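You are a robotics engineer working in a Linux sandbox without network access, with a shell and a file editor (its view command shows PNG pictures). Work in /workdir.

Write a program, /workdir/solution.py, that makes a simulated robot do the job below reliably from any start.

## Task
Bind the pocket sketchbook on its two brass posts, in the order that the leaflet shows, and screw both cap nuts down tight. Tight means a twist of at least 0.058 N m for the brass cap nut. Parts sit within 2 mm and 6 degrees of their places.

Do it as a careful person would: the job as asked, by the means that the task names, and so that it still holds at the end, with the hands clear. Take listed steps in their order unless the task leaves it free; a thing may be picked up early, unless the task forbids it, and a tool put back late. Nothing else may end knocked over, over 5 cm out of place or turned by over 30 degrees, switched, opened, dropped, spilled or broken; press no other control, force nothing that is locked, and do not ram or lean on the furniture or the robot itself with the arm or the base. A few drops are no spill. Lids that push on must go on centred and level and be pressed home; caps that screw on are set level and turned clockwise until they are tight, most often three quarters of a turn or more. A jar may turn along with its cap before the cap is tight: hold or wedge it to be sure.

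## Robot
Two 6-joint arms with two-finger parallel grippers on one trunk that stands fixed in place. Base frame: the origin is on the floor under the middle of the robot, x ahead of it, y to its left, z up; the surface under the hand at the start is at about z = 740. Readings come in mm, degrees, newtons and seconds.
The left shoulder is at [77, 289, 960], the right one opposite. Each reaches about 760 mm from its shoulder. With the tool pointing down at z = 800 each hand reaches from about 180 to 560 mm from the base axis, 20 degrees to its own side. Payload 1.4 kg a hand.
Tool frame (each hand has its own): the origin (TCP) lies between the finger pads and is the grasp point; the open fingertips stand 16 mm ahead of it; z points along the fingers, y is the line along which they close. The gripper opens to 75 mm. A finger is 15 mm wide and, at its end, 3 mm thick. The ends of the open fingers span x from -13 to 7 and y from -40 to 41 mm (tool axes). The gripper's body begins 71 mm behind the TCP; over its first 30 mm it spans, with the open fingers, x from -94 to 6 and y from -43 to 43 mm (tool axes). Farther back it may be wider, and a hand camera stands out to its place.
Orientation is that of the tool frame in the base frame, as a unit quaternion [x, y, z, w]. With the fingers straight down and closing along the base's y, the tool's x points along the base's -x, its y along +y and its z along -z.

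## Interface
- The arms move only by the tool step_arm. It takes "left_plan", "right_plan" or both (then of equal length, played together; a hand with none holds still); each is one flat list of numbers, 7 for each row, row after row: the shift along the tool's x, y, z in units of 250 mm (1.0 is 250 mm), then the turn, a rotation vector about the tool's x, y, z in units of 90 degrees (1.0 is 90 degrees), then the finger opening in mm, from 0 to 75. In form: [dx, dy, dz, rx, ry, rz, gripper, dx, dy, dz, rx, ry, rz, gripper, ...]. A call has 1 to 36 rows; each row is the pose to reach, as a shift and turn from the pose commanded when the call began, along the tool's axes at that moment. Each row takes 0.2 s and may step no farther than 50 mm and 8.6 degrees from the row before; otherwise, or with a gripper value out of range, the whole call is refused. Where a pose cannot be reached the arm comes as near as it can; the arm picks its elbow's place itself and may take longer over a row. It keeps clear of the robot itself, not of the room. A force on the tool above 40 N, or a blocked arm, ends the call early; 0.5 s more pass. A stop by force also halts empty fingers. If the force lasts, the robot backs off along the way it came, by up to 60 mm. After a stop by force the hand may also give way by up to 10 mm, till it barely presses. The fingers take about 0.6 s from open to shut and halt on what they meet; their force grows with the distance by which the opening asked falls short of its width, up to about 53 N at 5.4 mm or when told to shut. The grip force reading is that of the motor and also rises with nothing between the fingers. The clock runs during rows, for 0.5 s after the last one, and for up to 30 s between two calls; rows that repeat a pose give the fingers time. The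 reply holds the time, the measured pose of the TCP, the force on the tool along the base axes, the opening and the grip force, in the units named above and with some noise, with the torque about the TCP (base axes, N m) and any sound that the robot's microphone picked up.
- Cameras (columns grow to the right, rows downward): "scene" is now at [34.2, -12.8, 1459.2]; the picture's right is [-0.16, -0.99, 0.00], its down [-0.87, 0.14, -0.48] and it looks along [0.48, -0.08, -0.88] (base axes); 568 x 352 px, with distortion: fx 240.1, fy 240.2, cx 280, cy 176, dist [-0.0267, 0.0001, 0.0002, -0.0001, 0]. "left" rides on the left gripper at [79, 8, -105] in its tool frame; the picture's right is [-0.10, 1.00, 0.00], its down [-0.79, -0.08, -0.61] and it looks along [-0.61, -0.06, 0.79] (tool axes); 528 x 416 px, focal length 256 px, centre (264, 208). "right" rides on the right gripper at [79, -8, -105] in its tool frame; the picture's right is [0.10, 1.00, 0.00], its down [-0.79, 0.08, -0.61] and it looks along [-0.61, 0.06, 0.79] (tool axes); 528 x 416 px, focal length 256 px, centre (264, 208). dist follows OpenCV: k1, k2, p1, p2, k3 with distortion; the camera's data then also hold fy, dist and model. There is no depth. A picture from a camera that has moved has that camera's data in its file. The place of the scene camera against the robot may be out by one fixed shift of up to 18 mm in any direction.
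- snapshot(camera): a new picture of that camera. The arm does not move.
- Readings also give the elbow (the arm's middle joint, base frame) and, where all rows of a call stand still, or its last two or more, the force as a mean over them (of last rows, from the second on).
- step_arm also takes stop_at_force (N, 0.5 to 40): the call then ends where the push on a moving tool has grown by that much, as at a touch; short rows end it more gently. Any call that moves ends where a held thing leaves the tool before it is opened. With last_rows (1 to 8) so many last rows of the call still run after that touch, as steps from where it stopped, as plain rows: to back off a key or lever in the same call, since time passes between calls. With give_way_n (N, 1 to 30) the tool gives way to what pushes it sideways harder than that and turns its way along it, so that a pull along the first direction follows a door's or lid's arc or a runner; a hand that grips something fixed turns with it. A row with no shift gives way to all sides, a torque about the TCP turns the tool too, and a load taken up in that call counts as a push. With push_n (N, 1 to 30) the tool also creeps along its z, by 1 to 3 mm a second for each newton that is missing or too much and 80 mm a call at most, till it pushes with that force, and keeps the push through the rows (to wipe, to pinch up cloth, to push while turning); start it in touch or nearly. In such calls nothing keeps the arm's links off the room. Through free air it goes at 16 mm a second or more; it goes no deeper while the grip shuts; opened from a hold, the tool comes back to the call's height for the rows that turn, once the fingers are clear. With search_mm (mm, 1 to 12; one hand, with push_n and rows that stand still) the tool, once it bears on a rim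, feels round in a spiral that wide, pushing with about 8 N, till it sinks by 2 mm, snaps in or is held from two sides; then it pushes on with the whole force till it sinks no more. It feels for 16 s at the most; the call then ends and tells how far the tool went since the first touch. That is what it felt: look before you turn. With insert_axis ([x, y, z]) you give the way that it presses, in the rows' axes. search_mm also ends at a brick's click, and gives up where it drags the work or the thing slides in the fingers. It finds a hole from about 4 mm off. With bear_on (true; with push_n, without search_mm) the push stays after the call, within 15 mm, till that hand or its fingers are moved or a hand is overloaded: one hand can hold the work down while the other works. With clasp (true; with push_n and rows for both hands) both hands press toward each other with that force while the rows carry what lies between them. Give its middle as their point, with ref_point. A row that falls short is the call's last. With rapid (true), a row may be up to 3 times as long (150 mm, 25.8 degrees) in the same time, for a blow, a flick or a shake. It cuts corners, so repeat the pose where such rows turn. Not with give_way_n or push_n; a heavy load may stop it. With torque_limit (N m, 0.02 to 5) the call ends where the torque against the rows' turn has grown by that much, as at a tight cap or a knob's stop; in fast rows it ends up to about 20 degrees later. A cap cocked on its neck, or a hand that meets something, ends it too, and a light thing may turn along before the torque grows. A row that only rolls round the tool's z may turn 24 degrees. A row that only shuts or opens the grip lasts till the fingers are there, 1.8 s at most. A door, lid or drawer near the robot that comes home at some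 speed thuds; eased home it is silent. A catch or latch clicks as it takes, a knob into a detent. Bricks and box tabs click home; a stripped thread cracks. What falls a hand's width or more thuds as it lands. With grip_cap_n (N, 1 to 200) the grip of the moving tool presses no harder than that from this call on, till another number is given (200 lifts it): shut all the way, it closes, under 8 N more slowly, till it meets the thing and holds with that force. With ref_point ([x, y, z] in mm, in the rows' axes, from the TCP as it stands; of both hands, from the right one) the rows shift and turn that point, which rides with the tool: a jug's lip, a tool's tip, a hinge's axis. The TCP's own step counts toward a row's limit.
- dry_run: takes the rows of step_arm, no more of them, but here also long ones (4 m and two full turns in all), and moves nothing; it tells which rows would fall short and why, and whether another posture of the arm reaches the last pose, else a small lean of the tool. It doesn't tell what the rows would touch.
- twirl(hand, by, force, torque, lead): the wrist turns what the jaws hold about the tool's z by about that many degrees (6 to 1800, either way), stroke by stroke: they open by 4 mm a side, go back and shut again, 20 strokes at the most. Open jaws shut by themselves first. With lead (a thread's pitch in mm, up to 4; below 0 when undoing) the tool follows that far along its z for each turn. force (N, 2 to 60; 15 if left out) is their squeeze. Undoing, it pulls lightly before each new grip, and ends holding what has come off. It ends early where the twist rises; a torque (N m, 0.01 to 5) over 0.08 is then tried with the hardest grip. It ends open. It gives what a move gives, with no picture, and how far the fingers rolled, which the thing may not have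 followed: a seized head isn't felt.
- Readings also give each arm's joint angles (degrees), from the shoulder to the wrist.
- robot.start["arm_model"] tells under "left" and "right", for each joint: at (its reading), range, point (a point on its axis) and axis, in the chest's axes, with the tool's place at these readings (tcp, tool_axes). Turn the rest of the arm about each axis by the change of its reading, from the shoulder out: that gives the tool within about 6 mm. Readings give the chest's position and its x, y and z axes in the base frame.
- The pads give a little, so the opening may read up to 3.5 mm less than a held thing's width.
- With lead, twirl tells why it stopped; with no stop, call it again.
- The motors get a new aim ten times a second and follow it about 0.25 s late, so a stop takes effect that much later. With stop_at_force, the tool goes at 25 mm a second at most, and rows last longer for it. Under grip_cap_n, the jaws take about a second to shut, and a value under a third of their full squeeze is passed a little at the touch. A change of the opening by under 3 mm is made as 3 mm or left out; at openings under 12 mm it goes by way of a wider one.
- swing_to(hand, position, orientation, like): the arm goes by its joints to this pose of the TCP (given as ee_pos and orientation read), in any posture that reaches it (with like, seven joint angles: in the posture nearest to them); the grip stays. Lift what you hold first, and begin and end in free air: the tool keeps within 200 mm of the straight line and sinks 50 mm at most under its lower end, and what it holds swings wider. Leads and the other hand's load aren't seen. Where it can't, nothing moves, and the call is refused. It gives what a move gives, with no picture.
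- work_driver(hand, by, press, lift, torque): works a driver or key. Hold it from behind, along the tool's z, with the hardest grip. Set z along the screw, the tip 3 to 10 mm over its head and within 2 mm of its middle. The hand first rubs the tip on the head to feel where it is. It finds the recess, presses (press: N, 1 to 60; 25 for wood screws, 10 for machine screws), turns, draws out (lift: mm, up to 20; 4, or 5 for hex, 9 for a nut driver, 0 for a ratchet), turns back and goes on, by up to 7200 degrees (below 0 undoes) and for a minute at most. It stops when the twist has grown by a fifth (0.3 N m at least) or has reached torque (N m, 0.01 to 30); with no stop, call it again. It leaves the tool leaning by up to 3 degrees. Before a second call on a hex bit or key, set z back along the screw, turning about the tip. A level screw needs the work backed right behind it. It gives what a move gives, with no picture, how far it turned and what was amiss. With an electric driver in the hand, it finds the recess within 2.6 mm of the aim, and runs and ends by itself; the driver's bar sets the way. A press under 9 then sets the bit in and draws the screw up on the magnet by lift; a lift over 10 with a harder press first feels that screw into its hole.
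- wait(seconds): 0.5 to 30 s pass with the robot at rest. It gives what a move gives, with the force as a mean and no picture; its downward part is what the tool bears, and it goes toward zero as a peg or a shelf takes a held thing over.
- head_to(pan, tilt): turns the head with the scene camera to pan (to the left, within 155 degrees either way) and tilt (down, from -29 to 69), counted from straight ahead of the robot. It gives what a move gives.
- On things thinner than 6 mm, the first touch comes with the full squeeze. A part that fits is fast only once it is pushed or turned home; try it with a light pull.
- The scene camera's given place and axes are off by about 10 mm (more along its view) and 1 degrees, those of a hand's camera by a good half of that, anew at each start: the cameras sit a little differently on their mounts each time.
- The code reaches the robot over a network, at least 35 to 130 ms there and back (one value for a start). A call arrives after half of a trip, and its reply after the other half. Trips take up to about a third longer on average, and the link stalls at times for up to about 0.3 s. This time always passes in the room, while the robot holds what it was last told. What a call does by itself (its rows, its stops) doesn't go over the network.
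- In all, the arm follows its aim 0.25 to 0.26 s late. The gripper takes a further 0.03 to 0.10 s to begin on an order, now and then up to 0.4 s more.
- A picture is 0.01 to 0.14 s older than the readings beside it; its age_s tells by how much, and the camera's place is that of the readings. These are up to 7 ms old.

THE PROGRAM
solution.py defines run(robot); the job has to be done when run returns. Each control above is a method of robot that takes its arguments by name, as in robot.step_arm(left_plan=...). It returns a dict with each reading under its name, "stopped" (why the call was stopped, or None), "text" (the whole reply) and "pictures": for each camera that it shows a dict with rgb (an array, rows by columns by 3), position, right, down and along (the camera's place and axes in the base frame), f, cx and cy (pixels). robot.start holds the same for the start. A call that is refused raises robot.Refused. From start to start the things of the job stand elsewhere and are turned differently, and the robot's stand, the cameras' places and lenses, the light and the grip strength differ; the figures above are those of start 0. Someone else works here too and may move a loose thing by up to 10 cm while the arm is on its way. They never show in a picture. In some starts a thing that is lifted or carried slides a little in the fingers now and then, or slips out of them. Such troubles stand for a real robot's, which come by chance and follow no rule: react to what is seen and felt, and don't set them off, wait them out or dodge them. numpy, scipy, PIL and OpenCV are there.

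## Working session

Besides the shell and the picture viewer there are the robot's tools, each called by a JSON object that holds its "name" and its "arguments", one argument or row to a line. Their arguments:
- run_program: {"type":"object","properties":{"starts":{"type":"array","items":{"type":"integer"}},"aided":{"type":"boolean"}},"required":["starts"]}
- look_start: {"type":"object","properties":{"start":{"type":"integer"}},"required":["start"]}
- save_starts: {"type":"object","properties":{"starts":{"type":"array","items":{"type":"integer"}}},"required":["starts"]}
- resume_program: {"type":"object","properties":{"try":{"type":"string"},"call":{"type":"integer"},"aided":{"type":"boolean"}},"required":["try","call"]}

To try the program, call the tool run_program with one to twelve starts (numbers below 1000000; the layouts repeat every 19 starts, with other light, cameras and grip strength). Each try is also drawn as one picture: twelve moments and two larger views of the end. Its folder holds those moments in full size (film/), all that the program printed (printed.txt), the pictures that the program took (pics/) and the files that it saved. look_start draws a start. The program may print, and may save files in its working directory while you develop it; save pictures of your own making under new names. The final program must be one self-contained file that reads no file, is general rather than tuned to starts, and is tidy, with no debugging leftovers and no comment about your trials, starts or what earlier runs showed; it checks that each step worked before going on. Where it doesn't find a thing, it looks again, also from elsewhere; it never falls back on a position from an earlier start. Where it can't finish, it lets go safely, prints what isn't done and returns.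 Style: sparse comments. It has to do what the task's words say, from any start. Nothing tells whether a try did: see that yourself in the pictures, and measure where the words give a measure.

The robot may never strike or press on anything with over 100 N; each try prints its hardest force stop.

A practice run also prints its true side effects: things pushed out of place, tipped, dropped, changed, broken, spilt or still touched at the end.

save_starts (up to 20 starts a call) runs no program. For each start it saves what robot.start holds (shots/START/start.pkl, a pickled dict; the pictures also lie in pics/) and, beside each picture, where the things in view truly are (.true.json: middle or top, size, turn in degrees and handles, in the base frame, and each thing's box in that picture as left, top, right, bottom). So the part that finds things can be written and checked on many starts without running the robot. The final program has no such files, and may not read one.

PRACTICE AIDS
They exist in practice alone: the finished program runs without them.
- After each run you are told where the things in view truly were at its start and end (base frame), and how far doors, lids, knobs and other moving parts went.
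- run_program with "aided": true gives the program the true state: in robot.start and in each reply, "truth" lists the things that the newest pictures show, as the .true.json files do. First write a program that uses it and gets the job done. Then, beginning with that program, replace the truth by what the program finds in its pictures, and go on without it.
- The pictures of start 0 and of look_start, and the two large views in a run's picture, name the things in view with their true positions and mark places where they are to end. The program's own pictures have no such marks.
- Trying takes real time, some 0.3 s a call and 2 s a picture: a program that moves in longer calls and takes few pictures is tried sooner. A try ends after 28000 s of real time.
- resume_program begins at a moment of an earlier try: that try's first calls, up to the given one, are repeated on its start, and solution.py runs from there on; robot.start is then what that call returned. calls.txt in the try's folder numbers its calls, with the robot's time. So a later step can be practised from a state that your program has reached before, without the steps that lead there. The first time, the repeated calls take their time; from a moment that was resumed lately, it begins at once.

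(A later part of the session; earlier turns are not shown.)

```bash
cd /workdir; cat dev/p2_plates.py; cat dev/p4_table.py
```

```text
from p1_core import *  # dev
# ---------------------------------------------------------------- the flat parts
# A plate's frame: origin on its top face between the holes, x along it away from them, z up.

TABLE, BOARD, RIBS = 740., 746., 755.
POST_TOP, POST_Y, POST_R, HOLE_R, HOLE_IN = 785., 17., 2.5, 3., 11.


class Plate:
    def __init__(self, name, size, tint, tab=None):
        self.name, (self.length, self.width, self.thick), self.tab = name, size, tab
        self.tint = np.array(tint, np.float32)
        self.end = self.length - HOLE_IN
        self.mid = self.length / 2 - HOLE_IN
        w, r = self.width / 2, 3.
        rows = [line((-HOLE_IN, r - w, 0), (-HOLE_IN, w - r, 0), (-1, 0, 0), 1.5)]
        for s in (-1, 1):
            rows.append(line((r - HOLE_IN, s * w, 0), (12, s * w, 0), (0, s, 0), 1))
            rows.append(line((12, s * w, 0), (self.end - r, s * w, 0), (0, s, 0), 3))
            rows.append(arc((r - HOLE_IN, s * (w - r), 0), r, s * np.array([110, 135, 160])))
        far = line((self.end, r - w, 0), (self.end, w - r, 0), (1, 0, 0), 2)
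        if tab:
            far[:, 0] += HOLE_IN * (far[:, 1] * tab > 2)
            far = far[abs(far[:, 1] * tab - 2) > 2]
        self.outline = np.vstack(rows + [far])
        self.holes = np.vstack([arc((0, s * POST_Y, 0), HOLE_R, np.arange(0, 360, 24), -1) for s in (-1, 1)])
        self.model = self.outline if name == 'back' else np.vstack([self.outline, self.holes])
        self.box = np.array([(x, y, z) for x in (-HOLE_IN, self.end + HOLE_IN * bool(tab))
                             for y in (-w, w) for z in (0, -self.thick)])
        self.face = np.array([(x, y, 0) for x in np.linspace(8, self.end - 8, 16) for y in np.linspace(-19, 19, 6)])

    def reversed(self, M):
        return M @ flat(2 * self.mid, 0, 0, 180)


BACK = Plate('back', (160, 56, 4), (-5, 3, 2))
BLACK = Plate('black page block', (157, 54, 8), (-1.5, -1.5, -1.5))
ORANGE = Plate('orange divider', (157, 54, 3), (3, 0, -3), tab=1)
KRAFT = Plate('kraft page block', (157, 54, 8), (6, 0, -6))
PINK = Plate('pink divider', (157, 54, 3), (5, -9, 4), tab=-1)
WHITE = Plate('white page block', (157, 54, 8), (1, 1.5, 2.5))
COVER = Plate('painted cover', (160, 56, 4), (-5, 5, 0))
ORDER = (BLACK, ORANGE, KRAFT, PINK, WHITE, COVER)


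def hsv(rgb):
    out = cv2.cvtColor(np.asarray(rgb, np.float32).reshape(-1, 1, 3) / 255, cv2.COLOR_RGB2HSV)
    return np.moveaxis(out.reshape(np.shape(rgb)), -1, 0)


def looks_like(plate, view, M):
    """0 to 1: how well the colours at this camera-frame pose suit the plate."""
    uv = view.pixels(apply(M, plate.face))
    rgb = view.sample(view.rgb, uv)[view.sees(uv)]
    if len(rgb) < 20:
        return 0.
    h, s, v = hsv(rgb)

    def hue(centre, width):
        return ramp(abs(wrap(h - centre)), width + 8, width)

    if plate in (BACK, COVER):
        green = np.mean(hue(175, 60) * ramp(s, .1, .2))
        spread = np.percentile(abs(wrap(h - np.median(h))), 70)
        return ramp(green, .25, .55) * (ramp(spread, 12, 6) if plate is BACK else ramp(spread, 6, 12))
    if plate is BLACK:
        return np.mean(ramp(s * v, .12, .06) * ramp(v, .6, .45))
    if plate is WHITE:
        return np.mean(ramp(s, .4, .15) * ramp(v, .25, .5))
    if plate is PINK:
        return np.mean(hue(335, 30) * ramp(s, .05, .2))
    warm = np.mean(hue(34, 16) * ramp(s, .15, .25))
    strong = np.median(s + .5 * np.maximum(v - .9, 0))
    orange = .5 + .5 * np.tanh((strong - .56) / .2)
    return warm * ramp(strong, .22, .34) * (.3 + .7 * (orange if plate is ORANGE else 1 - orange))


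def rectangles(view, tint, size, centre, radius, step, count=6, yaws=range(0, 180, 4)):
    """Level rectangles that stand out from their surroundings in this tint: (score, pose of the middle)."""
    image = np.dstack([cv2.GaussianBlur(view.log @ tint, (0, 0), .7), 1 - view.hidden.astype(np.float32)])
    K = np.array([[view.f, 0, view.centre[0]], [0, view.f, view.centre[1]], [0, 0, 1]])
    a, b = (int(round(v / 2 / step)) for v in size)
    r = int(radius / step)
    n = r + a + 8
    d = max(2, int(round(4.5 / step)))

    def part(image, x, y):
        return image[n - r + y:n + r + 1 + y, n - r + x:n + r + 1 + x]

    found = []
    for yaw in yaws:
        grid = flat(*centre, yaw) @ shift(-n * step, -n * step)
        H = K @ (inv(view.pose) @ grid)[:3, [0, 1, 3]] * [step, step, 1]
        top = cv2.warpPerspective(image, H, (2 * n + 1,) * 2, flags=cv2.INTER_LINEAR | cv2.WARP_INVERSE_MAP)
        top[..., 1] = top[..., 1] > .99
        top[..., 0] *= top[..., 1]
        along, across = cv2.blur(top, (a - 2, 2)), cv2.blur(top, (2, 2 * b - 4))
        sides = [(along, x, s * (b - d), x, s * (b + d)) for x in (-a // 2, a // 2) for s in (-1, 1)]
        sides += [(across, s * (a - d - 1), 0, s * (a + d + 1), 0) for s in (-1, 1)]
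        total, weight, worst = 0, 0, 1
        for strip, x0, y0, x1, y1 in sides:
            inner, outer = part(strip, x0, y0), part(strip, x1, y1)
            seen = np.minimum(inner[..., 1], outer[..., 1]) > .3
            step_up = np.tanh(inner[..., 0] / (inner[..., 1] + 1e-6) - outer[..., 0] / (outer[..., 1] + 1e-6))
            total, weight = total + step_up * seen, weight + seen
            worst = np.minimum(worst, np.where(seen, step_up, .5))
        score = cv2.GaussianBlur((.6 * total / (weight + .5) + .4 * worst).astype(np.float32) * (weight > 3), (0, 0), 1.2)
        for _ in range(count):
            _, best, _, (x, y) = cv2.minMaxLoc(score)
            found.append((best, flat(*centre, yaw) @ shift((x - r) * step, (y - r) * step)))
            cv2.circle(score, (x, y), b, -1, -1)
    kept = []
    for score, M in sorted(found, key=lambda item: -item[0]):
        if score > .1 and all(norm(M[:2, 3] - other[:2, 3]) > size[1] / 2 for _, other in kept):
            kept.append((score, M))
    return kept[:count]


def candidates(view, plate, centre, radius, step):
    """Likely level poses of a plate, best first; which end has the holes is left open."""
    out = []
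    for score, M in rectangles(view, plate.tint, (plate.length, plate.width), centre, radius, step):
        M = M @ shift(-plate.mid)
        out.append((score * looks_like(plate, view, inv(view.pose) @ M), M))
    return sorted((c for c in out if c[0] > .1), key=lambda c: -c[0])


def posts(height, sides=(-1, 1)):
    """Outline of the posts over a face that lies this far under their tips."""
    def model(M):
        eye, rows = inv(M)[:3, 3], [np.zeros((0, 9))]
        for s in sides:
            foot = np.array([0, s * POST_Y, 0])
            away = np.degrees(np.arctan2(foot[1] - eye[1], -eye[0]))
            rim = foot + (height - 1.2) * UP
            rows.append(arc(rim, POST_R - .2, away + np.arange(-80, 81, 20)))
            for side in (-90, 90):
                out = rot((0, 0, away + side))[:, 0]
                rows.append(line(foot + POST_R * out + 2 * UP, rim + POST_R * out, out, 2))
        rows = np.vstack(rows)
        rows[:, 6:] *= -1
        return rows
    return model


def hide_posts(view, M, height, mask):
    for s in (-1, 1):
        ring = arc((0, s * POST_Y, 0), POST_R, np.arange(0, 360, 45))[:, :3]
        view.cover(mask, apply(M, np.vstack([ring, ring + height * UP])), 2)
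    return mask


def end_marks(view, plate, M):
    """How much of the holes (or posts) shows at the origin's end; nan where that end is out of sight."""
    if plate is BACK:
        found = view.fit(M, posts(POST_TOP - TABLE - BACK.thick), 3, (.5, .5, .5, 1.5, 1.5, .3), plain=3)[1]
    else:
        found = view.fit(M, plate.holes, 2.5, (.5, .5, .1, .1, .1, .3), plain=3)[1]
    return share(found) if np.isfinite(found).mean() > .4 else np.nan


def settle(view, plate, guess, radius=10, leaning=False):
    """Fit a plate near a world pose, either way round: (quality, camera-frame pose, evidence for its way round)."""
    M = inv(view.pose) @ guess @ shift(plate.mid)
    tilts = [(a, b) for a in (-12, 0, 12) for b in (-7, 0, 7)] if leaning else [(0, 0)]
    poses = [M @ shift(z=z) @ turn(a, b, c) @ shift(-plate.mid)
             for z in (-10, 0, 10) for c in (-2.5, 0, 2.5) for a, b in tilts]
    M = view.align(poses, plate.outline[plate.outline[:, 0] <= plate.end][::3], radius)
    spread = (10, 10, 10, 6, 6, 5) if leaning else (10, 10, 10, 2, 2, 5)
    x = plate.outline[:, 0]
    weight = np.where(x >= plate.end, 1.5, np.where(x < 12, .5, 1))
    ways = []
    for start in (M, plate.reversed(M)):
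        N = view.fit(start, plate.outline, 5, spread)[0]
        N, found = view.fit(N, plate.model, 3, spread, prior=start)
        found = found[:len(x)]
        seen = np.isfinite(found)
        quality = np.sum(found[seen] * weight[seen]) / max(weight[seen].sum(), .6 * weight.sum())
        ways.append((quality * min(1, 2.5 * looks_like(plate, view, N)), N, end_marks(view, plate, N)))
    marks = np.nan_to_num([w[2] for w in ways], nan=.35) + [w[0] for w in ways]
    quality, N, _ = ways[int(marks[1] > marks[0] + .05)]
    return quality, N, np.ptp(marks)


def spot(view, plate, centre, radius, leaning=False):
    """Search a picture for a plate; gives a list of what settle gives, the likeliest first."""
    found = [settle(view, plate, M, 6, leaning) for _, M in candidates(view, plate, centre, radius, 2.5)[:2]]
    return sorted((f for f in found if f[0] > .6), key=lambda f: -f[0] - looks_like(plate, view, f[1]))


# ---------------------------------------------------------------- the nuts
# A nut's frame: origin in its middle, z toward its closed end.

NUT_R, NUT_END, NUT_HALF, NUT_WALL = 7.5, 6.2, 6., 4.7
NUT_START, PITCH = 10.8, .8
NUT_SHAPE = np.vstack([arc(s * z * UP, r, np.arange(0, 360, 10))[:, :3]
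                       for r, z in ((NUT_END, NUT_HALF), (NUT_R, NUT_WALL)) for s in (-1, 1)])
AXES = np.array([rot((0, 0, a)) @ rot((0, t, 0)) @ UP for t in range(0, 91, 6)
                 for a in np.linspace(0, 360, 1 + int(60 * np.sin(np.radians(t))), endpoint=False)])


def nut_outline(M):
    """The nut's silhouette as a camera at this relative pose sees it."""
    X = apply(M, NUT_SHAPE)
    V = NUT_SHAPE[cv2.convexHull((1000 * X[:, :2] / X[:, 2:]).astype(np.float32), returnPoints=False).ravel()]
    V = np.vstack([V, V[:1]])
    ray = unit(inv(M)[:3, 3])
    run = np.r_[0, np.cumsum(norm(np.cross(np.diff(V, axis=0), ray)))]
    at = np.linspace(0, run[-1], 48, endpoint=False)
    P, Q, R = (np.c_[[np.interp(at + d, run, V[:, k], period=run[-1]) for k in range(3)]].T for d in (0, -.3, .3))
    return np.c_[P, unit(R - Q), unit(np.outer(P @ ray, ray) - P)]


NUT = SimpleNamespace(name='nut', width=2 * NUT_R, thick=NUT_HALF, box=NUT_SHAPE)


def yellowness(view):
    return np.log(cv2.GaussianBlur(view.rgb, (0, 0), .6) + 10) @ np.float32([.7, 1.3, -2])


def brass_spots(view):
    """Round spots of a nut's size that are yellower than all around them: (strength, world point)."""
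    log, yellow = np.log(cv2.GaussianBlur(view.rgb, (0, 0), .6) + 10), yellowness(view)
    painted = ramp(log[..., 1] - log[..., 0] + np.maximum(log[..., 2] - log[..., 1], 0), .2, .35)
    spots = []
    for r in (3, 4, 5, 7, 9, 12, 16):
        disc, wide, wider = (cv2.getStructuringElement(cv2.MORPH_ELLIPSE, (2 * int(k * r) + 1,) * 2) for k in (1, 1.5, 2))
        filled = cv2.morphologyEx(yellow, cv2.MORPH_CLOSE, disc)
        top = np.tanh(2 * cv2.morphologyEx(filled, cv2.MORPH_TOPHAT, wide))
        ring = wider - np.pad(wide, (len(wider) - len(wide)) // 2)
        score = cv2.filter2D(top, -1, disc / disc.sum()) - cv2.filter2D(1.5 * top + painted, -1, ring / ring.sum())
        for v, u in np.argwhere((score > .4) & (score == cv2.dilate(score, wide)) & (view.hidden == 0)):
            X = view.on_level((u, v), BOARD + 3)
            if .75 < NUT_R * view.f / apply(inv(view.pose), X)[2] / r < 1.4:
                spots.append((score[v, u], X))
    kept = []
    for score, X in sorted(spots, key=lambda item: -item[0]):
        if all(norm(X - other) > 12 for _, other in kept):
            kept.append((score, X))
    return kept


class Sighting:
    """A loose nut near a world point, in one picture: its middle, and the misfit of each of the AXES."""

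    def __init__(self, view, X):
        self.view, self.ray = view, unit(X - view.pose[:3, 3])
        across = unit(np.cross(self.ray, view.pose[:3, 0]))
        spokes = np.array([rot(a * self.ray) @ across for a in np.arange(0, 360, 7.5)])
        radii, yellow = np.arange(2, 15, .15), yellowness(view)
        for spread in (8, 8, 4, 3, 3):
            uv = view.project(X + radii[:, None] * spokes[:, None])
            fall = -cv2.GaussianBlur(np.gradient(view.sample(yellow, uv, cv2.INTER_CUBIC), axis=1), (0, 0), 3, sigmaY=.5)
            fall = np.maximum(fall, 0) * np.exp(-((radii - 8.1) / spread) ** 2) + 1e-9
            rgb = cv2.GaussianBlur(view.sample(view.rgb, uv, cv2.INTER_CUBIC), (0, 0), 1.5, sigmaY=.5)
            r = radii[(fall * norm(np.gradient(rgb, axis=1)) ** (spread < 8)).argmax(1)]
            weight = np.minimum(fall.max(1) / np.median(fall.max(1)), 1) * view.sees(uv[:, radii < 10]).all(1)
            weight, odd, d = weight * np.roll(weight, 24), (r - np.roll(r, 24)) / 2, np.zeros(3)
            for _ in range(5):
                w = weight / (1 + ((odd - spokes @ d) / .5) ** 2)
                d = np.linalg.lstsq(spokes * w[:, None], odd * w, rcond=1e-3)[0]
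            X = X + d
        self.X, self.ray = X, unit(X - view.pose[:3, 3])
        along = abs(AXES @ spokes.T)
        support = np.maximum(*(a * np.sqrt(1 - along ** 2) + b * along for a, b in ((NUT_R, NUT_WALL), (NUT_END, NUT_HALF))))
        miss = r - spokes @ d - (support[:, None] / np.maximum(spokes @ spokes.T, 1e-3)).min(2)
        size = np.median(miss, 1)
        outline = (np.log1p(((miss - size[:, None]) / .2) ** 2) @ weight + 9) / (weight.sum() + 1) + (size / .8) ** 2
        rim, normal = self.end_face(AXES, NUT_END, np.arange(-70, 71, 10))
        inner, outer = (view.sample(view.log, view.project(rim + k * normal), cv2.INTER_CUBIC) for k in (-.5, .5))
        contrast = np.sqrt(norm(inner - outer)).mean(1) + 1e-9
        self.misfit = outline + 2 * (1 - contrast / contrast.max())

    def end_face(self, axes, radius, angles):
        """For each axis, points of a circle on the end that shows, and the circle's normals in the picture."""
        facing = axes * np.where(axes @ self.ray > 0, -1, 1)[:, None]
        side = unit(np.cross(facing, self.ray))
        a = np.radians(angles)[:, None]
        out = np.cos(a) * np.cross(facing, side)[:, None] + np.sin(a) * side[:, None]
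        return self.X + NUT_HALF * facing[:, None] + radius * out, unit(np.cross(np.cross(facing[:, None], out), self.ray))

    def closed_end(self, axis):
        """Evidence that the axis points to the closed end: the open one shows a dark bore."""
        bore, ring = (np.median(self.view.sample(self.view.rgb.sum(2), self.view.project(
            self.end_face(axis[None], radius, np.arange(0, 360, 30))[0]))) for radius in (1, 4.5))
        LOG('  end', axis @ self.ray, bore / ring)  # dev
        return -np.sign(axis @ self.ray) * ramp(abs(axis @ self.ray), .25, .6) * np.clip(bore / ring - .8, -.2, .2)
from p3_arm import *  # dev
# ---------------------------------------------------------------- what lies where

BOARD_SIZE, BOARD_LEAD, RIB_X, CELL = (300., 250.), 33., 48., 4.


def corners(M, x0, x1, half):
    return apply(M, [(x0, -half, 0), (x1, -half, 0), (x1, half, 0), (x0, half, 0)])[:, :2]


class Table:
    """World poses of the plates, places of the loose nuts, and how far the nut on each post has been turned."""

    def __init__(self):
        self.stack, self.places, self.nuts = [BACK], {}, []
        self.boards, self.ribs, self.known = [], [], []
        self.seen, self.spots, self.no_nuts = [], [], []
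        self.turns, self.tight = {}, set()

    def height(self):
        return TABLE + sum(plate.thick for plate in self.stack)

    def book(self):
        return levelled(self.places[BACK], self.height())

    def bare(self):
        return [side for side in (1, -1) if side not in self.turns]

    def nut(self, side):
        """Where the nut on a post should be by now, in the book's frame."""
        sunk = np.inf if side in self.tight else PITCH * self.turns[side] / 360
        return np.array([0, side * POST_Y, max(NUT_START - sunk, NUT_HALF)])

    def heads(self, M):
        """Outline of what stands over the book at this camera-frame pose: bare posts and nuts."""
        nuts = [nut_outline(M @ shift(*X)) + np.r_[X, [0] * 6] for X in map(self.nut, self.turns)]
        return np.vstack([posts(POST_TOP - self.height(), self.bare())(M)] + nuts)

    def end_edges(self, M):
        """The lower edges of the layers at the end of the book that faces a camera."""
        rows, eye, z = [np.zeros((0, 9))], inv(M)[0, 3], 0
        for plate in self.stack[::-1]:
            z -= plate.thick
            rows += [line((x, -24, z), (x, 24, z), (out, 0, 0), 6)
                     for x, out in ((-HOLE_IN, -1), (plate.end, 1)) if out * (eye - x) > 30]
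        return np.vstack(rows)

    def loose(self):
        return [plate for plate in ORDER if plate not in self.stack]

    def middle(self, plate):
        return apply(self.places[plate], (plate.mid, 0, 0))

    def on_board(self, X, margin=0.):
        return any((abs(apply(inv(B), X)[:2]) < np.array(BOARD_SIZE) / 2 + margin).all() for B in self.boards)

    def floor(self, X):
        return BOARD if self.on_board(X) else TABLE

    def rest(self, plate, W):
        """Height of the face of a plate that lies flat at this pose."""
        X = apply(W, (plate.mid, 0, 0))
        if plate is self.stack[-1]:
            return self.height()
        if not self.boards or any(norm((X - M[:3, 3])[:2]) < 30 for M in self.ribs) and X[2] - plate.thick > RIBS - 7:
            return RIBS + plate.thick
        return self.floor(X) + plate.thick

    def lies_flat(self, plate, W):
        X = apply(W, (plate.mid, 0, 0))
        on_book = plate is not BACK and norm((X - self.middle(BACK))[:2]) < 50
        return tilt_of(W) < 4.5 and abs(X[2] - self.rest(plate, W)) < 7 and not on_book

    def over_posts(self, W):
        miss = twist(inv(self.book()) @ W)
        return norm(miss[:2]) < 8 and abs(miss[5]) < 12

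    def absorb(self, arm, view):
        """Note all that a picture from high up shows."""
        centre = view.on_level((view.centre[0], view.centre[1] - 70), RIBS)[:2]
        searches = [(plate, (*centre, RIBS + plate.thick - 6 * bool(self.boards)), 270) for plate in self.loose()]
        searches.append((self.stack[-1], (*centre, self.height()), 270))
        if self.boards and self.loose():
            searches.append((self.loose()[0], apply(self.book(), (BACK.mid, 0, 15)), 90))
        found = [(quality * (.3 + .7 * looks_like(plate, view, M)), plate, M, way, quality)
                 for plate, *where in searches for quality, M, way in spot(view, plate, *where, leaning=bool(self.boards))]
        sure = [(plate, M) for score, plate, M, _, quality in found if quality > .88 and score > .6 and norm(M[:3, 3]) < 480]
        if sure and not self.boards:
            arm.level_by(view, *[(M, self.rest(plate, view.pose @ M)) for plate, M in sure])
            self.match_arms(arm, view, [M for plate, M in sure if plate is BACK])
        for score, plate, M, way, _ in found:
            NOTE(view, 'seen', M=M, rows=plate.model)  # dev
            near = 1 / (1 + (norm(apply(M, (plate.mid, 0, 0))) / 450) ** 4)
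            self.seen.append(SimpleNamespace(plate=plate, pose=view.pose @ M, weight=score * near, way=way, arm=arm,
                                             middle=apply(view.pose @ M, (plate.mid, 0, 0))))
        self.spots += [(score / (1 + (norm(X - view.pose[:3, 3]) / 520) ** 4), X, id(view)) for score, X in brass_spots(view)]

    def match_arms(self, arm, view, backs):
        """Shift this arm's readings so that it sees the back where the other arm saw it."""
        theirs = [s for s in self.seen if s.plate is BACK and s.arm is not arm and s.weight > .4]
        if theirs and backs and not arm.skew.any() and not theirs[0].arm.skew.any():
            gap = (max(theirs, key=lambda s: s.weight).middle - apply(view.pose @ backs[0], (BACK.mid, 0, 0))) * (1, 1, 0)
            LOG('skew', arm.side, gap)  # dev
            if norm(gap) < 60:
                arm.skew, view.pose = gap, shift(*gap) @ view.pose

    def resolve(self):
        """Share the sightings out among the plates; gives those that were not found."""
        plates, groups = self.stack[-1:] + self.loose(), []
        for s in sorted(self.seen, key=lambda s: -s.weight):
            group = min(groups, key=lambda g: norm((g[0].middle - s.middle)[:2]), default=None)
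            if group and norm((group[0].middle - s.middle)[:2]) < 45:
                group.append(s)
            elif abs(s.middle[2] - RIBS) < 45 and abs(s.middle[1]) < 560 and s.middle[0] < 680:
                groups.append([s])
        votes = np.array([[sum(s.weight for s in group if s.plate is plate) for plate in plates]
                          for group in groups]).reshape(-1, len(plates))
        merit = votes / (votes.max(1, keepdims=True) + .3)
        for i, group in enumerate(groups):
            merit[i] *= [self.likelihood(plate, group[0].middle, groups) for plate in plates]
        missing = set(plates)
        for i, j in zip(*linear_sum_assignment(-merit)):
            if merit[i, j] > .25:
                plate = plates[j]
                LOG('  found', plate.name, groups[i][0].middle.round(), merit[i, j])  # dev
                members = [s for s in groups[i] if s.plate is plate]
                W = members[0].pose
                if sum(s.weight * s.way * (s.pose[:3, 0] @ W[:3, 0]) for s in members) < 0:
                    W = plate.reversed(W)
                self.put(plate, W)
                missing.remove(plate)
        if not missing and not self.boards:
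            self.lay_boards()
        return missing

    def likelihood(self, plate, X, groups):
        """At first the loose plates lie side by side; later a plate is near the boards, most likely where it was."""
        if self.boards:
            known = self.middle(BACK if plate in self.stack else plate)
            return ramp(self.inside(X), -150, -30) * (1 + .5 * (norm((X - known)[:2]) < 30))
        beside = any((abs(abs(g[0].middle - X)[:2] - (0, 85)) < (55, 25)).all() for g in groups)
        return 1 if plate is BACK or beside else .4

    def inside(self, X):
        return cv2.pointPolygonTest(self.known, tuple(X[:2]), True)

    def put(self, plate, W):
        """Note a plate's pose; a layer of the book stays the way round that it was."""
        if plate in self.stack[1:] and W[:3, 0] @ self.places[BACK][:3, 0] < 0:
            W = plate.reversed(W)
        if plate in self.stack:
            self.places[BACK] = levelled(W, TABLE + BACK.thick)
        elif self.boards and not self.lies_flat(plate, W):
            self.places[plate] = W
        else:
            self.places[plate] = levelled(W, self.rest(plate, W))
        return W

    def lay_boards(self):
        """The parts lie side by side toward the far end of their two boards."""
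        plates = sorted(ORDER, key=lambda plate: self.middle(plate)[1])
        for three in (plates[:3], plates[3:]):
            yaw = np.median([wrap(2 * yaw_of(self.places[plate])) / 2 for plate in three])
            M = flat(*np.median([self.middle(plate) for plate in three], 0)[:2], BOARD, yaw)
            self.boards.append(M @ shift(-BOARD_LEAD))
            self.ribs += [M @ shift(y=y) for y in (-85, 0, 85)]
            self.known.append(corners(self.boards[-1], -BOARD_SIZE[0] / 2, BOARD_SIZE[0] / 2, BOARD_SIZE[1] / 2))
        self.known.append(corners(self.places[BACK], -HOLE_IN, BACK.end, BACK.width / 2))
        self.known = cv2.convexHull(np.vstack(self.known).astype(np.float32))

    def resolve_nuts(self):
        """List the likely places of loose nuts; tells whether enough of them showed clearly."""
        groups = []
        for score, X, source in sorted(self.spots, key=lambda s: -s[0]):
            group = next((g for g in groups if norm(g[1] - X) < 45 and source not in g[2]), None)
            if group:
                group[0] += score ** 3 / 2
                group[2].append(source)
            else:
                groups.append([score ** 3, X, [source]])
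        for group in groups:
            X = group[1]
            if len(self.known):
                group[0] *= ramp(self.inside(X), -170, -60) * ramp(max(B[0, 3] for B in self.boards) + 200 - X[0], 0, 70)
            if any((abs(abs(apply(inv(M), X)[:2]) - (RIB_X, 0)) < (16, 32)).all() for M in self.ribs):
                group[0] *= .3
            group[0] *= .4 ** sum(norm((X - P)[:2]) < 30 for P in self.no_nuts)
            for plate, W in self.places.items():
                if (abs(apply(inv(W), X)[:2] - (plate.mid, 0)) < (plate.length / 2, plate.width / 2)).all():
                    group[0] *= .1
        groups.sort(key=lambda g: -g[0])
        LOG('nuts', *['%.2f@%d,%d' % (g[0], *g[1][:2]) for g in groups[:6]])  # dev
        self.nuts = [np.r_[X[:2], self.floor(X) + NUT_HALF] for score, X, _ in groups[:5] if score > .05]
        return sum(score > .3 for score, _, _ in groups) >= len(self.bare())

    def relief(self, ignored):
        """Height map of everything but one thing, and the map of the ground known to be table."""
        z, known = np.full((400, 400), TABLE, np.float32), np.zeros((400, 400), np.uint8)
        shapes = [(corners(B, -BOARD_SIZE[0] / 2, BOARD_SIZE[0] / 2, BOARD_SIZE[1] / 2), BOARD) for B in self.boards]
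        shapes += [(corners(M, -60, 60, 20), RIBS) for M in self.ribs]
        shapes += [(corners(W, -HOLE_IN, plate.box[:, 0].max(), plate.width / 2), POST_TOP + 9 if plate is BACK else W[2, 3])
                   for plate, W in self.places.items() if plate is not ignored]
        shapes += [(corners(shift(*X), -9, 9, 9), X[2] + NUT_R) for X in self.nuts[:2 - len(self.turns)] if X is not ignored]
        for shape, height in shapes:
            cv2.fillConvexPoly(z, cells(shape), height)
        cv2.fillConvexPoly(known, cells(self.known), 1)
        return z, grown(known, 12)


def cells(points):
    return ((np.asarray(points)[..., :2] + (400, 800)) / CELL).round().astype(np.int32)


def grown(grid, margin):
    return cv2.dilate(grid, cv2.getStructuringElement(cv2.MORPH_ELLIPSE, (2 * int(margin / CELL) + 1,) * 2))


def under(grid, points):
    at = np.clip(cells(points), 0, 399)
    return grid[at[..., 1], at[..., 0]]
```

```bash
cd /workdir; cat dev/p5_binder.py
```

```text
from p4_table import *  # dev
# ---------------------------------------------------------------- stacking

STATIONS = ((270, 320, 950, 0, 0), (350, 300, 950, 0, 16), (330, 40, 930, 0, 16), (260, 60, 950, 0, 0))
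MORE_STATIONS = ((260, 400, 890, 10, -8), (430, 390, 890, 5, 16), (380, 240, 890, -15, 12), (400, 110, 890, -35, 20),
                 (260, 150, 890, -30, -8))
BOOK_PLACE = flat(350, 0, TABLE + BACK.thick, 10)
PLATE_FORCE = 32.
THREAD, SWAY = 8., 2 * np.sin(np.arange(19) * np.pi / 3)
PLAY = np.array([.5, .5, 0, 0, 0, 1.7])


def tip_drop(lean):
    """How far the fingertips reach under the TCP."""
    return max(FINGER[[0, 1, 4]] @ (np.sin(np.radians(lean)), 0, np.cos(np.radians(lean))))


def grasp(plate, x, yaw, lean, below):
    """Tool pose in the plate's frame, with the fingertips this far below its underside."""
    return hand_pose(x, 0, tip_drop(lean) - plate.thick - below, yaw, lean)


class Stacker:
    def __init__(self, robot):
        self.link, self.table = Link(robot), Table()
        self.arms = [Arm(self.link, side) for side in ('left', 'right')]
        self.idle_steps, self.chance = 0, np.random.default_rng(0)

    def whim(self):
        """A random cost that grows while nothing is gained, so that a failed plan is not simply repeated."""
        return self.chance.random() * np.clip(self.idle_steps - 2, 0, 5)

    def other(self, arm):
        return self.arms[arm is self.arms[0]]

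    def rise(self, arm):
        here = arm.pose()
        if here[2, 3] < CARRY - 5:
            arm.go(arm.reachable(shift(z=CARRY - here[2, 3]) @ here), 20, 10)

    def park(self, arm):
        home = hand_pose(230, arm.sign * 400, 930)
        if norm((home - arm.pose())[:3, 3]) > 20:
            self.rise(arm)
            arm.go(home, within=12)

    def travel(self, arm, goal, within=4.):
        """Go to a pose over the tops of the things, with the other arm out of the way."""
        if norm((goal - self.other(arm).pose())[:2, 3]) < 330 and not self.other(arm).holding_down:
            self.park(self.other(arm))
        here = arm.pose()
        if norm((goal - here)[:2, 3]) > 25 or abs(wrap(yaw_of(goal) - yaw_of(here))) > 12:
            self.rise(arm)
            if goal[2, 3] < CARRY - 5:
                arm.go(arm.reachable(shift(z=CARRY - goal[2, 3]) @ goal), within=10)
        arm.go(goal, within=within)

    def survey(self):
        """Look the table over from above till every part is found, or at least the one needed next."""
        table = self.table
        table.seen, table.spots = [], []
        for stations in (STATIONS, MORE_STATIONS):
            for arm in self.arms:
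                self.park(self.other(arm))
                arm.grip = 75.
                for x, y, z, yaw, lean in stations[::arm.sign]:
                    self.travel(arm, hand_pose(x, arm.sign * y, z, arm.sign * yaw, lean), 10)
                    view = arm.look()
                    if not arm.calibrated:
                        view = arm.calibrate(view)
                    if arm.calibrated:
                        table.absorb(arm, view)
            missing = table.resolve()
            if table.resolve_nuts() and not missing and all(arm.calibrated for arm in self.arms):
                return
        if not table.boards or missing & set(table.loose()[:1]) or not all(arm.calibrated for arm in self.arms):
            raise Trouble('not all the parts were found')

    def see(self, arm, plate, radius):
        """Measure a plate that lies in view, or the book's top for the back; gives its pose as this arm has to take it."""
        table, view = self.table, arm.look()
        if plate is BACK and len(table.stack) > 1:
            return self.find_book(arm, view, view.hidden, radius, 1.5) @ shift(z=TABLE + BACK.thick - table.height())
        guess = table.places[plate]
        quality, M, way = settle(view, plate, guess, radius)
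        if quality < .9:
            found = [settle(view, plate, guess, radius, leaning=True)]
            found += spot(view, plate, apply(guess, (plate.mid, 0, 0)), 130, leaning=True)[:1] if quality < .75 else []
            quality, M, way = max([(quality, M, way)] + found, key=lambda f: f[0])
        NOTE(view, 'see', M=M, rows=plate.model)  # dev
        LOG('see', plate.name, quality, way, twist(inv(guess) @ view.pose @ M))  # dev
        if quality < .6:
            raise Trouble(f'the {plate.name} is not where it was')
        if plate in table.loose()[:1]:
            M = self.find_posts(arm, view, plate, M)
        if quality > .75 and table.lies_flat(plate, view.pose @ M):
            arm.level_by(view, (M, table.rest(plate, view.pose @ M)))
        return table.put(plate, view.pose @ M)

    def find_posts(self, arm, view, plate, M):
        """If the posts stand through the plate at this camera-frame pose, note the book there and refine the pose."""
        table = self.table
        if norm((view.pose @ M - table.book())[:2, 3]) > 150:
            return M
        table.stack.append(plate)
        quality, N = self.fit_book(arm, view, view.hidden, levelled(view.pose @ M, table.height()), 14, 1.5)
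        tips = apply(N, [(0, side * POST_Y, POST_TOP - table.height() - 2) for side in (1, -1)])
        table.stack.pop()
        LOG('posts?', quality, view.sample(yellowness(view), view.pixels(tips)))  # dev
        if quality < .8 or view.sample(yellowness(view), view.pixels(tips)).min() < .9:
            return M
        table.put(BACK, view.pose @ N)
        return N

    def check_load(self, arm, view, radius=0):
        """Measure how the load sits in the fingers."""
        plate = arm.load
        if not arm.holds():
            raise Trouble(f'the {plate.name} has slipped out')
        if plate is NUT:
            return self.check_nut(arm, view, 2 if radius else .05)
        M, found = view.fit(arm.held, plate.model, 4, (2, 2, 2, 2, 3, 1))
        if radius or share(found) < .8:
            tries = [(M, found)]
            for pitch in (0, -6, 6, -14, 14):
                pivot = shift(*apply(inv(arm.held) @ inv(arm.eye), (0, 0, 10)))
                poses = [arm.held @ pivot @ turn(y=pitch + d) @ inv(pivot) @ shift(x) for d in (-2, 2) for x in (-5, 0, 5)]
                tries.append(view.fit(view.align(poses, plate.model[::2], 10), plate.model, 4, (3, 3, 3, 3, 4, 1.5)))
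                if share(tries[-1][1]) > .85:
                    break
            M, found = max(tries, key=lambda t: share(t[1]))
        NOTE(view, 'held', M=M, rows=plate.model, found=found)  # dev
        if radius or share(found) < .85 or norm(twist(inv(arm.held) @ M)) > .8: LOG('held', share(found), twist(inv(arm.held) @ M))  # dev
        if share(found) < .55:
            raise Trouble(f'the {plate.name} does not sit right in the fingers')
        arm.held = M

    @staticmethod
    def check_nut(arm, view, play):
        starts = [arm.held @ shift(x) for x in (0, -2.5, 2.5)]
        fits = [view.fit(M, nut_outline, 3, (3, .3, play, .1, .1, .1), plain=3) for M in starts]
        M, found = max(fits, key=lambda f: np.nansum(f[1]) - norm((f[0] - arm.held)[:3, 3]))
        NOTE(view, 'held', M=M, rows=nut_outline(M), found=found)  # dev
        LOG('held nut', share(found), np.isfinite(found).sum(), (arm.eye @ M)[:3, 3], 'free', (arm.eye @ view.fit(M, nut_outline, 3, (9, .3, 9, .1, .1, .1), plain=3)[0])[:3, 3])  # dev
        if share(found) > .6:
            arm.held = M

    def pick(self, arm, plate, G):
        """Take a plate, or the book by its back, by the long edges; gives False if it lies elsewhere than planned."""
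        table = self.table
        W = planned = table.places[plate]
        single = plate is not BACK or len(table.stack) == 1
        over = shift(z=0 if single else table.height() - W[2, 3])
        arm.grip = 75.
        for back, radius in ((75, 24), (30, 8)):
            self.travel(arm, arm.reachable(W @ over @ G @ shift(z=-back)))
            W = self.see(arm, plate, radius)
            moved = twist(inv(planned) @ W)
            if norm(moved[:2]) > 30 or abs(moved[5]) > 10 or arm.access(W @ G) < -2:
                return False
        if plate is not BACK and table.over_posts(W) and self.seat(arm, plate, W):
            return False
        arm.go(W @ G @ shift(z=-12), 15, 3)
        arm.move(W @ G, 4)
        LOG('down', twist(inv(W @ G) @ arm.pose()), arm.read('wrist_force'))  # dev
        width = arm.fingers(0., PLATE_FORCE)
        LOG('width', width, arm.read('finger_force'))  # dev
        if abs(width - plate.width) > 4:
            raise Trouble(f'the fingers missed the {plate.name}')
        arm.load, arm.held = plate, inv(arm.pose() @ arm.eye) @ W
        arm.go(arm.reachable(shift(z=25 if single else 12) @ arm.pose()), 8, 8)
        if single:
            self.check_load(arm, arm.look(), 10)
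        return True

    @staticmethod
    def let_go(arm, opening=75.):
        arm.fingers(opening)
        arm.load = None
        arm.go(arm.reachable(arm.pose() @ shift(z=-45)), 10, 8)

    def set_down(self, arm, W):
        """Lay the load flat at this pose."""
        plate = arm.load
        G = arm.eye @ arm.held
        if plate is BACK and len(self.table.stack) > 1 and norm((arm.pose() @ G - W)[:2, 3]) < 200:
            arm.go(shift(z=14) @ W @ inv(G), 12)
        else:
            self.travel(arm, arm.reachable(shift(z=25) @ W @ inv(G)))
        if plate is not BACK or len(self.table.stack) == 1:
            self.check_load(arm, arm.look())
        G = arm.eye @ arm.held
        arm.move(shift(z=max(0, self.tips_below(arm) - 1.5)) @ W @ inv(G), 5)
        self.let_go(arm)
        self.table.places[plate] = W

    @staticmethod
    def tips_below(arm):
        """How far the fingertips reach under the load."""
        return -apply(inv(arm.eye @ arm.held), FINGER[[0, 4]])[:, 2].min() - arm.load.thick

    # Grips and places

    def grips(self, plate, xs, yaws, leans):
        """The workable grips on a plate where it lies: (cost, arm, tool pose in the plate's frame)."""
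        W = self.table.places[plate]
        relief = grown(self.table.relief(plate)[0], 4)
        bottom = W[2, 3] - plate.thick
        below = 3.5 if bottom > RIBS - 2 else 1.
        out = []
        for x in xs:
            blocked = max(0, under(relief, apply(W, [(x + dx, y, 0) for dx in (-8, 8) for y in (-40, 40)])).max() - bottom)
            for yaw in yaws:
                for lean in leans:
                    G = grasp(plate, x, yaw, lean, below)
                    for arm in self.arms:
                        room = arm.access(W @ G)
                        if room > 2:
                            out.append((min(blocked, 8) + 3 * ramp(room, 12, 2) + abs(lean - 6) / 8 + self.whim(), arm, G))
        return sorted(out, key=lambda g: g[0])

    def threading_room(self, arm, W, G):
        return min(arm.room(W @ G), arm.room(self.table.book() @ shift(z=POST_TOP + 12 - self.table.height()) @ G))

    def free_places(self, plate):
        """Level poses with flat, empty ground under the plate and the fingers."""
        relief, known = self.table.relief(plate)
        high, low = grown(relief, 12), -grown(-relief, 4)
        ground = np.array([(x, y, 0) for x in np.linspace(-80, 90, 15) for y in np.linspace(-36, 36, 7)])
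        middles = np.array([(x, y, 0) for x in range(220, 600, 15) for y in range(-480, 481, 15)], float)
        middles = middles[under(known, middles) > 0]
        out = []
        for yaw in range(-180, 180, 10):
            points = middles[:, None] + ground @ rot((0, 0, yaw)).T
            z = under(high, points).max(1)
            free = (z <= BOARD) & (z == under(low, points).min(1)) & under(known, points).all(1)
            out += [flat(x, y, floor + plate.thick, yaw) @ shift(-plate.mid) for (x, y, _), floor in zip(middles[free], z[free])]
        return out

    def relocate(self, plate, badness, gain=0.):
        """Lay a plate down in the best place that one grip allows; gives False if none is better by this much."""
        bare = plate is not BACK or len(self.table.stack) == 1
        balance = 50 if plate is BACK and bare else plate.mid
        grips = self.grips(plate, (30, 50, 70, 90, 110, 135), (0, 180), range(-26, 31, 8) if bare else (-4, 6, 16))
        grips = [(cost + abs(G[0, 3] - balance) / 20, arm, G) for cost, arm, G in grips]
        grips = sorted(grips, key=lambda g: g[0])[:40]
        limit, best = badness(self.table.places[plate]) - gain, (np.inf,)
        for bad, W in sorted(((badness(W), W) for W in self.free_places(plate)), key=lambda p: p[0]):
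            for cost, arm, G in grips:
                if bad >= limit or bad + cost >= best[0]:
                    break
                if arm.access(W @ G) > 5:
                    best = bad + cost, arm, G, W
        if len(best) == 1:
            return False
        _, arm, G, W = best
        LOG('relocate', plate.name, best[0], arm.side, G[0, 3], twist(G @ DOWN)[3:], 'to', W[:3, 3], yaw_of(W))  # dev
        if self.pick(arm, plate, G):
            self.set_down(arm, W)
            self.see(arm, plate, 16)
        return True

    @staticmethod
    def book_badness(W):
        miss = twist(inv(BOOK_PLACE) @ W)
        return norm(miss[:2]) / 10 + abs(miss[5]) / 3

    def turning_badness(self, W):
        """How ill a plate at this pose can be taken from the side of its holes."""
        room = max(arm.room(W @ hand_pose(30, 0, 8, 0, 12)) for arm in self.arms)
        return max(0, 22 - room) / 2 + norm(W[:2, 3] - (380, 0)) / 400

    # Threading

    def look_at_book(self, arm):
        """A picture, and its mask of all that hides the book."""
        view = arm.look()
        hidden = view.hidden.copy()
        if arm.load:
            self.check_load(arm, view)
            view.cover(hidden, apply(arm.held, arm.load.box), 2)
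        return view, hidden

    def hide_nuts(self, view, M, hidden):
        hidden = hidden.copy()
        for side in self.table.turns:
            view.cover(hidden, apply(M, self.table.nut(side) + NUT_SHAPE), 3)
        return hidden

    def fit_book(self, arm, view, hidden, guess, radius, tilt):
        """Fit the top of the stack and its posts or nuts near a world pose: (quality, camera-frame pose)."""
        table = self.table
        top = table.stack[-1]
        outline = top.outline[top.outline[:, 0] < (100 if self.other(arm).holding_down else 200)]
        guess = inv(view.pose) @ guess
        nearest = np.clip(inv(guess)[0, 3], -HOLE_IN, outline[:, 0].max())
        marks = np.vstack([outline[abs(outline[:, 0] - nearest) < 80][::2], table.heads(guess), table.end_edges(guess)])
        weight = .3 if table.turns else .4 * ramp(POST_TOP - table.height(), 0, 20)
        tries = []
        for yaw in (0, -4, 4, -8, 8):
            poses = [guess @ shift(nearest, 0, z) @ turn(z=yaw) @ shift(-nearest) for z in (-6, -3, 0, 3, 6)]
            M = view.align(poses, marks, radius, hidden)
            rows = outline[view.sees(view.trace(M, outline)[0], self.hide_nuts(view, M, 0 * hidden))]
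            M, found = view.fit(M, lambda N: np.vstack([rows, table.heads(N)]), 4, (4, 4, 4, tilt, tilt, 3),
                                hidden=hidden, plain=3)
            edges, tips = np.split(found, [len(rows)])
            tries.append(((1 - weight) * share(edges) + weight * share(tips if np.isfinite(tips).any() else edges), M))
            tries[-1] += (np.vstack([rows, table.heads(M)]), found, share(edges), share(tips))  # dev
            if tries[-1][0] > (.88 if radius > 10 else .8):
                break
        _t = max(tries, key=lambda t: t[0]); NOTE(view, 'book', M=_t[1], rows=_t[2], found=_t[3])  # dev
        LOG('book', _t[0], _t[4], _t[5], len(tries), twist(inv(guess) @ _t[1])); tries = [t[:2] for t in tries]  # dev
        return max(tries, key=lambda t: t[0])

    def find_book(self, arm, view, hidden, radius, tilt=.25):
        """Measure the book; gives the pose of its top as this arm has to take it."""
        table, top = self.table, self.table.stack[-1]
        fits = [self.fit_book(arm, view, hidden, table.book(), radius, tilt)]
        if fits[0][0] < .72:
            fits.append(self.fit_book(arm, view, hidden, table.book(), 60, tilt))
        if max(f[0] for f in fits) < .72:
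            view.hidden = hidden
            for _, W in candidates(view, top, apply(table.book(), (top.mid, 0, 0)), 130, 2.5)[:2]:
                W = W if W[:3, 0] @ table.book()[:3, 0] > 0 else top.reversed(W)
                fits.append(self.fit_book(arm, view, hidden, W, 14, tilt))
        quality, M = max(fits, key=lambda f: f[0])
        if quality < .65:
            raise Trouble('the book is not where it was')
        if quality > .75:
            arm.level_by(view, (M, table.height()))
        return table.put(top, view.pose @ M)

    def is_fast(self, arm, post):
        """Pull lightly: tells whether the post at this place of the book comes along with the held nut."""
        start, marks = arm.pose(), []
        for rise in (0, 7):
            arm.move(shift(z=rise) @ start, 3)
            view, hidden = self.look_at_book(arm)
            marks.append(view.pixels(apply(self.fit_book(arm, view, hidden, self.table.book(), 14, 1.5)[1], post)))
        LOG('pull', marks[1] - marks[0], (arm.pose() - start)[:3, 3], arm.read('wrist_force'))  # dev
        if norm(marks[1] - marks[0]) > 3.5:
            return False
        arm.move(start, 3)
        return True

    def lower(self, arm, place, aside, nudges):
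        """Bring the load over the post tips, to this place in the book's frame, and down on them.
        Gives the tool's pose as a function of the load's height over the tips."""
        table, load = self.table, arm.load
        top, height = table.stack[-1], POST_TOP - table.height()
        book, seat, nudge = table.book(), np.eye(4), 0

        def goal(gap):
            return book @ place @ shift(nudge, 0, height + gap + load.thick)

        def over(gap, x=0):
            return goal(gap) @ shift(x) @ inv(arm.eye @ arm.held)

        def track():
            nonlocal book
            view, hidden = self.look_at_book(arm)
            M = inv(view.pose) @ book @ seat
            hidden = hide_posts(view, M, height, self.hide_nuts(view, M, hidden))
            spread = (1.2, 1.5, .5, .15, .15, .5)
            fits = [view.fit(M, top.outline, 4, spread, hidden=hidden, plain=3)]
            if share(fits[0][1]) < .92:
                fits += [view.fit(M @ shift(*d), top.outline, 4, spread, hidden=hidden, plain=3)
                         for d in ((0, -2.5), (0, 2.5), (-1.5, -2), (1.5, -2), (-1.5, 2), (1.5, 2))]
            M, found = max(fits, key=lambda f: np.nansum(f[1]) - 2 * np.sum(f[1] == 0))
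            NOTE(view, 'top', M=M, rows=top.outline, found=found)  # dev
            _d = twist(inv(book @ seat) @ view.pose @ M)[[0, 1, 2, 5]]  # dev
            book = view.pose @ M @ inv(seat)
            LOG('track', share(found), int(np.isfinite(found).sum()), _d, 'E', twist(inv(goal(0)) @ view.pose @ arm.held), arm.read('wrist_force'))  # dev
            return twist(inv(goal(0)) @ view.pose @ arm.held)

        tilt = 1.5 if height > 25 else .25
        self.travel(arm, arm.reachable(over(45, aside / 2)))
        book = self.find_book(arm, *self.look_at_book(arm), 30, tilt)
        for nudge in nudges:
            arm.stroke(over(8 if aside else 15, aside))
            view, hidden = self.look_at_book(arm)
            book = self.find_book(arm, view, hidden, 8, tilt)
            M = inv(view.pose) @ book
            hidden = self.hide_nuts(view, M, hidden)
            T = view.fit(M, top.outline, 2.5, (1, 1, .2, .1, .1, 1), hidden=hide_posts(view, M, height, hidden.copy()), plain=3)[0]
            P = view.fit(T, posts(height), 2.5, (.4, .4, .05, .05, .05, 1.2), hidden=hidden, plain=3)[0]
            seat = untwist(np.clip(twist(inv(P) @ T), -PLAY, PLAY))
            book = view.pose @ T @ inv(seat)
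            for k in range(6):
                arm.stroke(over(4.5))
                miss = track()
                if norm(miss[:2]) + .3 * abs(miss[5]) < (1.2 if k else .5) and abs(miss[2] - 4.5) < 2 and norm(miss[3:5]) < 1.5:
                    break
            arm.plunge(over(4.5), 10.5)
            gap = track()[2]
            table.put(top, book)
            if self.is_fast(arm, place[:3, 3]) if load is NUT else gap < -2.5:
                return over
            arm.stroke(over(8))
        raise Trouble(f'the {load.name} does not go on')

    def thread(self, arm):
        """Lower the held plate over both posts, swaying it past the ledge under their threads, and let it go."""
        table, plate = self.table, arm.load
        over = self.lower(arm, np.eye(4), 15, (0, 0, .7, -.7, 0))
        rest = max(self.tips_below(arm), 0) + 3 - (POST_TOP - table.height())
        deep = max(rest, -THREAD - 5)
        for _ in range(4 * (deep < -THREAD - 2)):
            arm.follow([over(gap, x) for gap, x in zip(np.linspace(-5, deep, len(SWAY)), SWAY)], 0.)
            LOG('sway', plate.name, deep, (arm.pose() - over(deep))[:3, 3], arm.read('wrist_force'))  # dev
            if (arm.pose() - over(deep))[2, 3] < 2:
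                arm.move(over(min(rest + 3, deep)), 3)
                break
        LOG('release', self.tips_below(arm), rest, (arm.pose() - over(rest))[:3, 3], arm.read('wrist_force'))  # dev
        table.places[plate] = table.book() @ shift(z=plate.thick)
        self.let_go(arm)
        W = self.see(arm, plate, 16)
        if table.over_posts(W):
            self.seat(arm, plate, W)

    def seat(self, arm, plate, W):
        """Add a plate that lies over the posts to the stack, rubbing it down if it hangs; tells whether it is down."""
        table = self.table
        ledge = POST_TOP - THREAD - table.height()
        for rubs in range(4):
            rise = W[2, 3] - plate.thick - table.height()
            LOG('seat', plate.name, rubs, rise, twist(W @ inv(levelled(W)))[3:])  # dev
            if rise < np.clip(ledge / 2, 2, 7) and (rubs or ledge > 8):
                table.stack.append(plate)
                del table.places[plate]
                table.put(plate, W)
                return True
            if rubs == 3 or rise > ledge + 5:
                return False
            self.rub(arm, levelled(W))
            W = self.see(arm, plate, 16)

    def rub(self, arm, W):
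        """Rub a plate to and fro between its holes with the shut fingers."""
        lookout = arm.pose()
        lean = max((4, 12, 19, 26), key=lambda a: min(arm.room(W @ hand_pose(10, 0, 16, 0, a)), 15) - a / 10)
        touch = hand_pose(10, 0, tip_drop(lean), 0, lean)
        arm.fingers(0.)
        self.travel(arm, W @ shift(z=6) @ touch, 3)
        arm.follow([W @ shift(1.5 * x, 0, z) @ touch for x, z in zip(SWAY, np.linspace(2, -5, len(SWAY)))], 0.)
        LOG('rub', lean, (arm.pose() - W @ touch)[:3, 3], arm.read('wrist_force'))  # dev
        self.travel(arm, lookout)
        arm.fingers(75.)

    def stack_next(self):
        """One step toward the next layer."""
        plate = self.table.loose()[0]
        if self.book_badness(self.table.places[BACK]) > 6 and self.relocate(BACK, self.book_badness, 3):
            return
        W = self.table.places[plate]
        grips = [g for g in self.grips(plate, (30,), (0,), (12, 19, 26)) if self.threading_room(g[1], W, g[2]) > 4]
        if grips:
            _, arm, G = grips[0]
            if self.pick(arm, plate, G):
                self.thread(arm)
        elif not self.relocate(plate, self.turning_badness):
            raise Trouble(f'the {plate.name} cannot be reached')
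```

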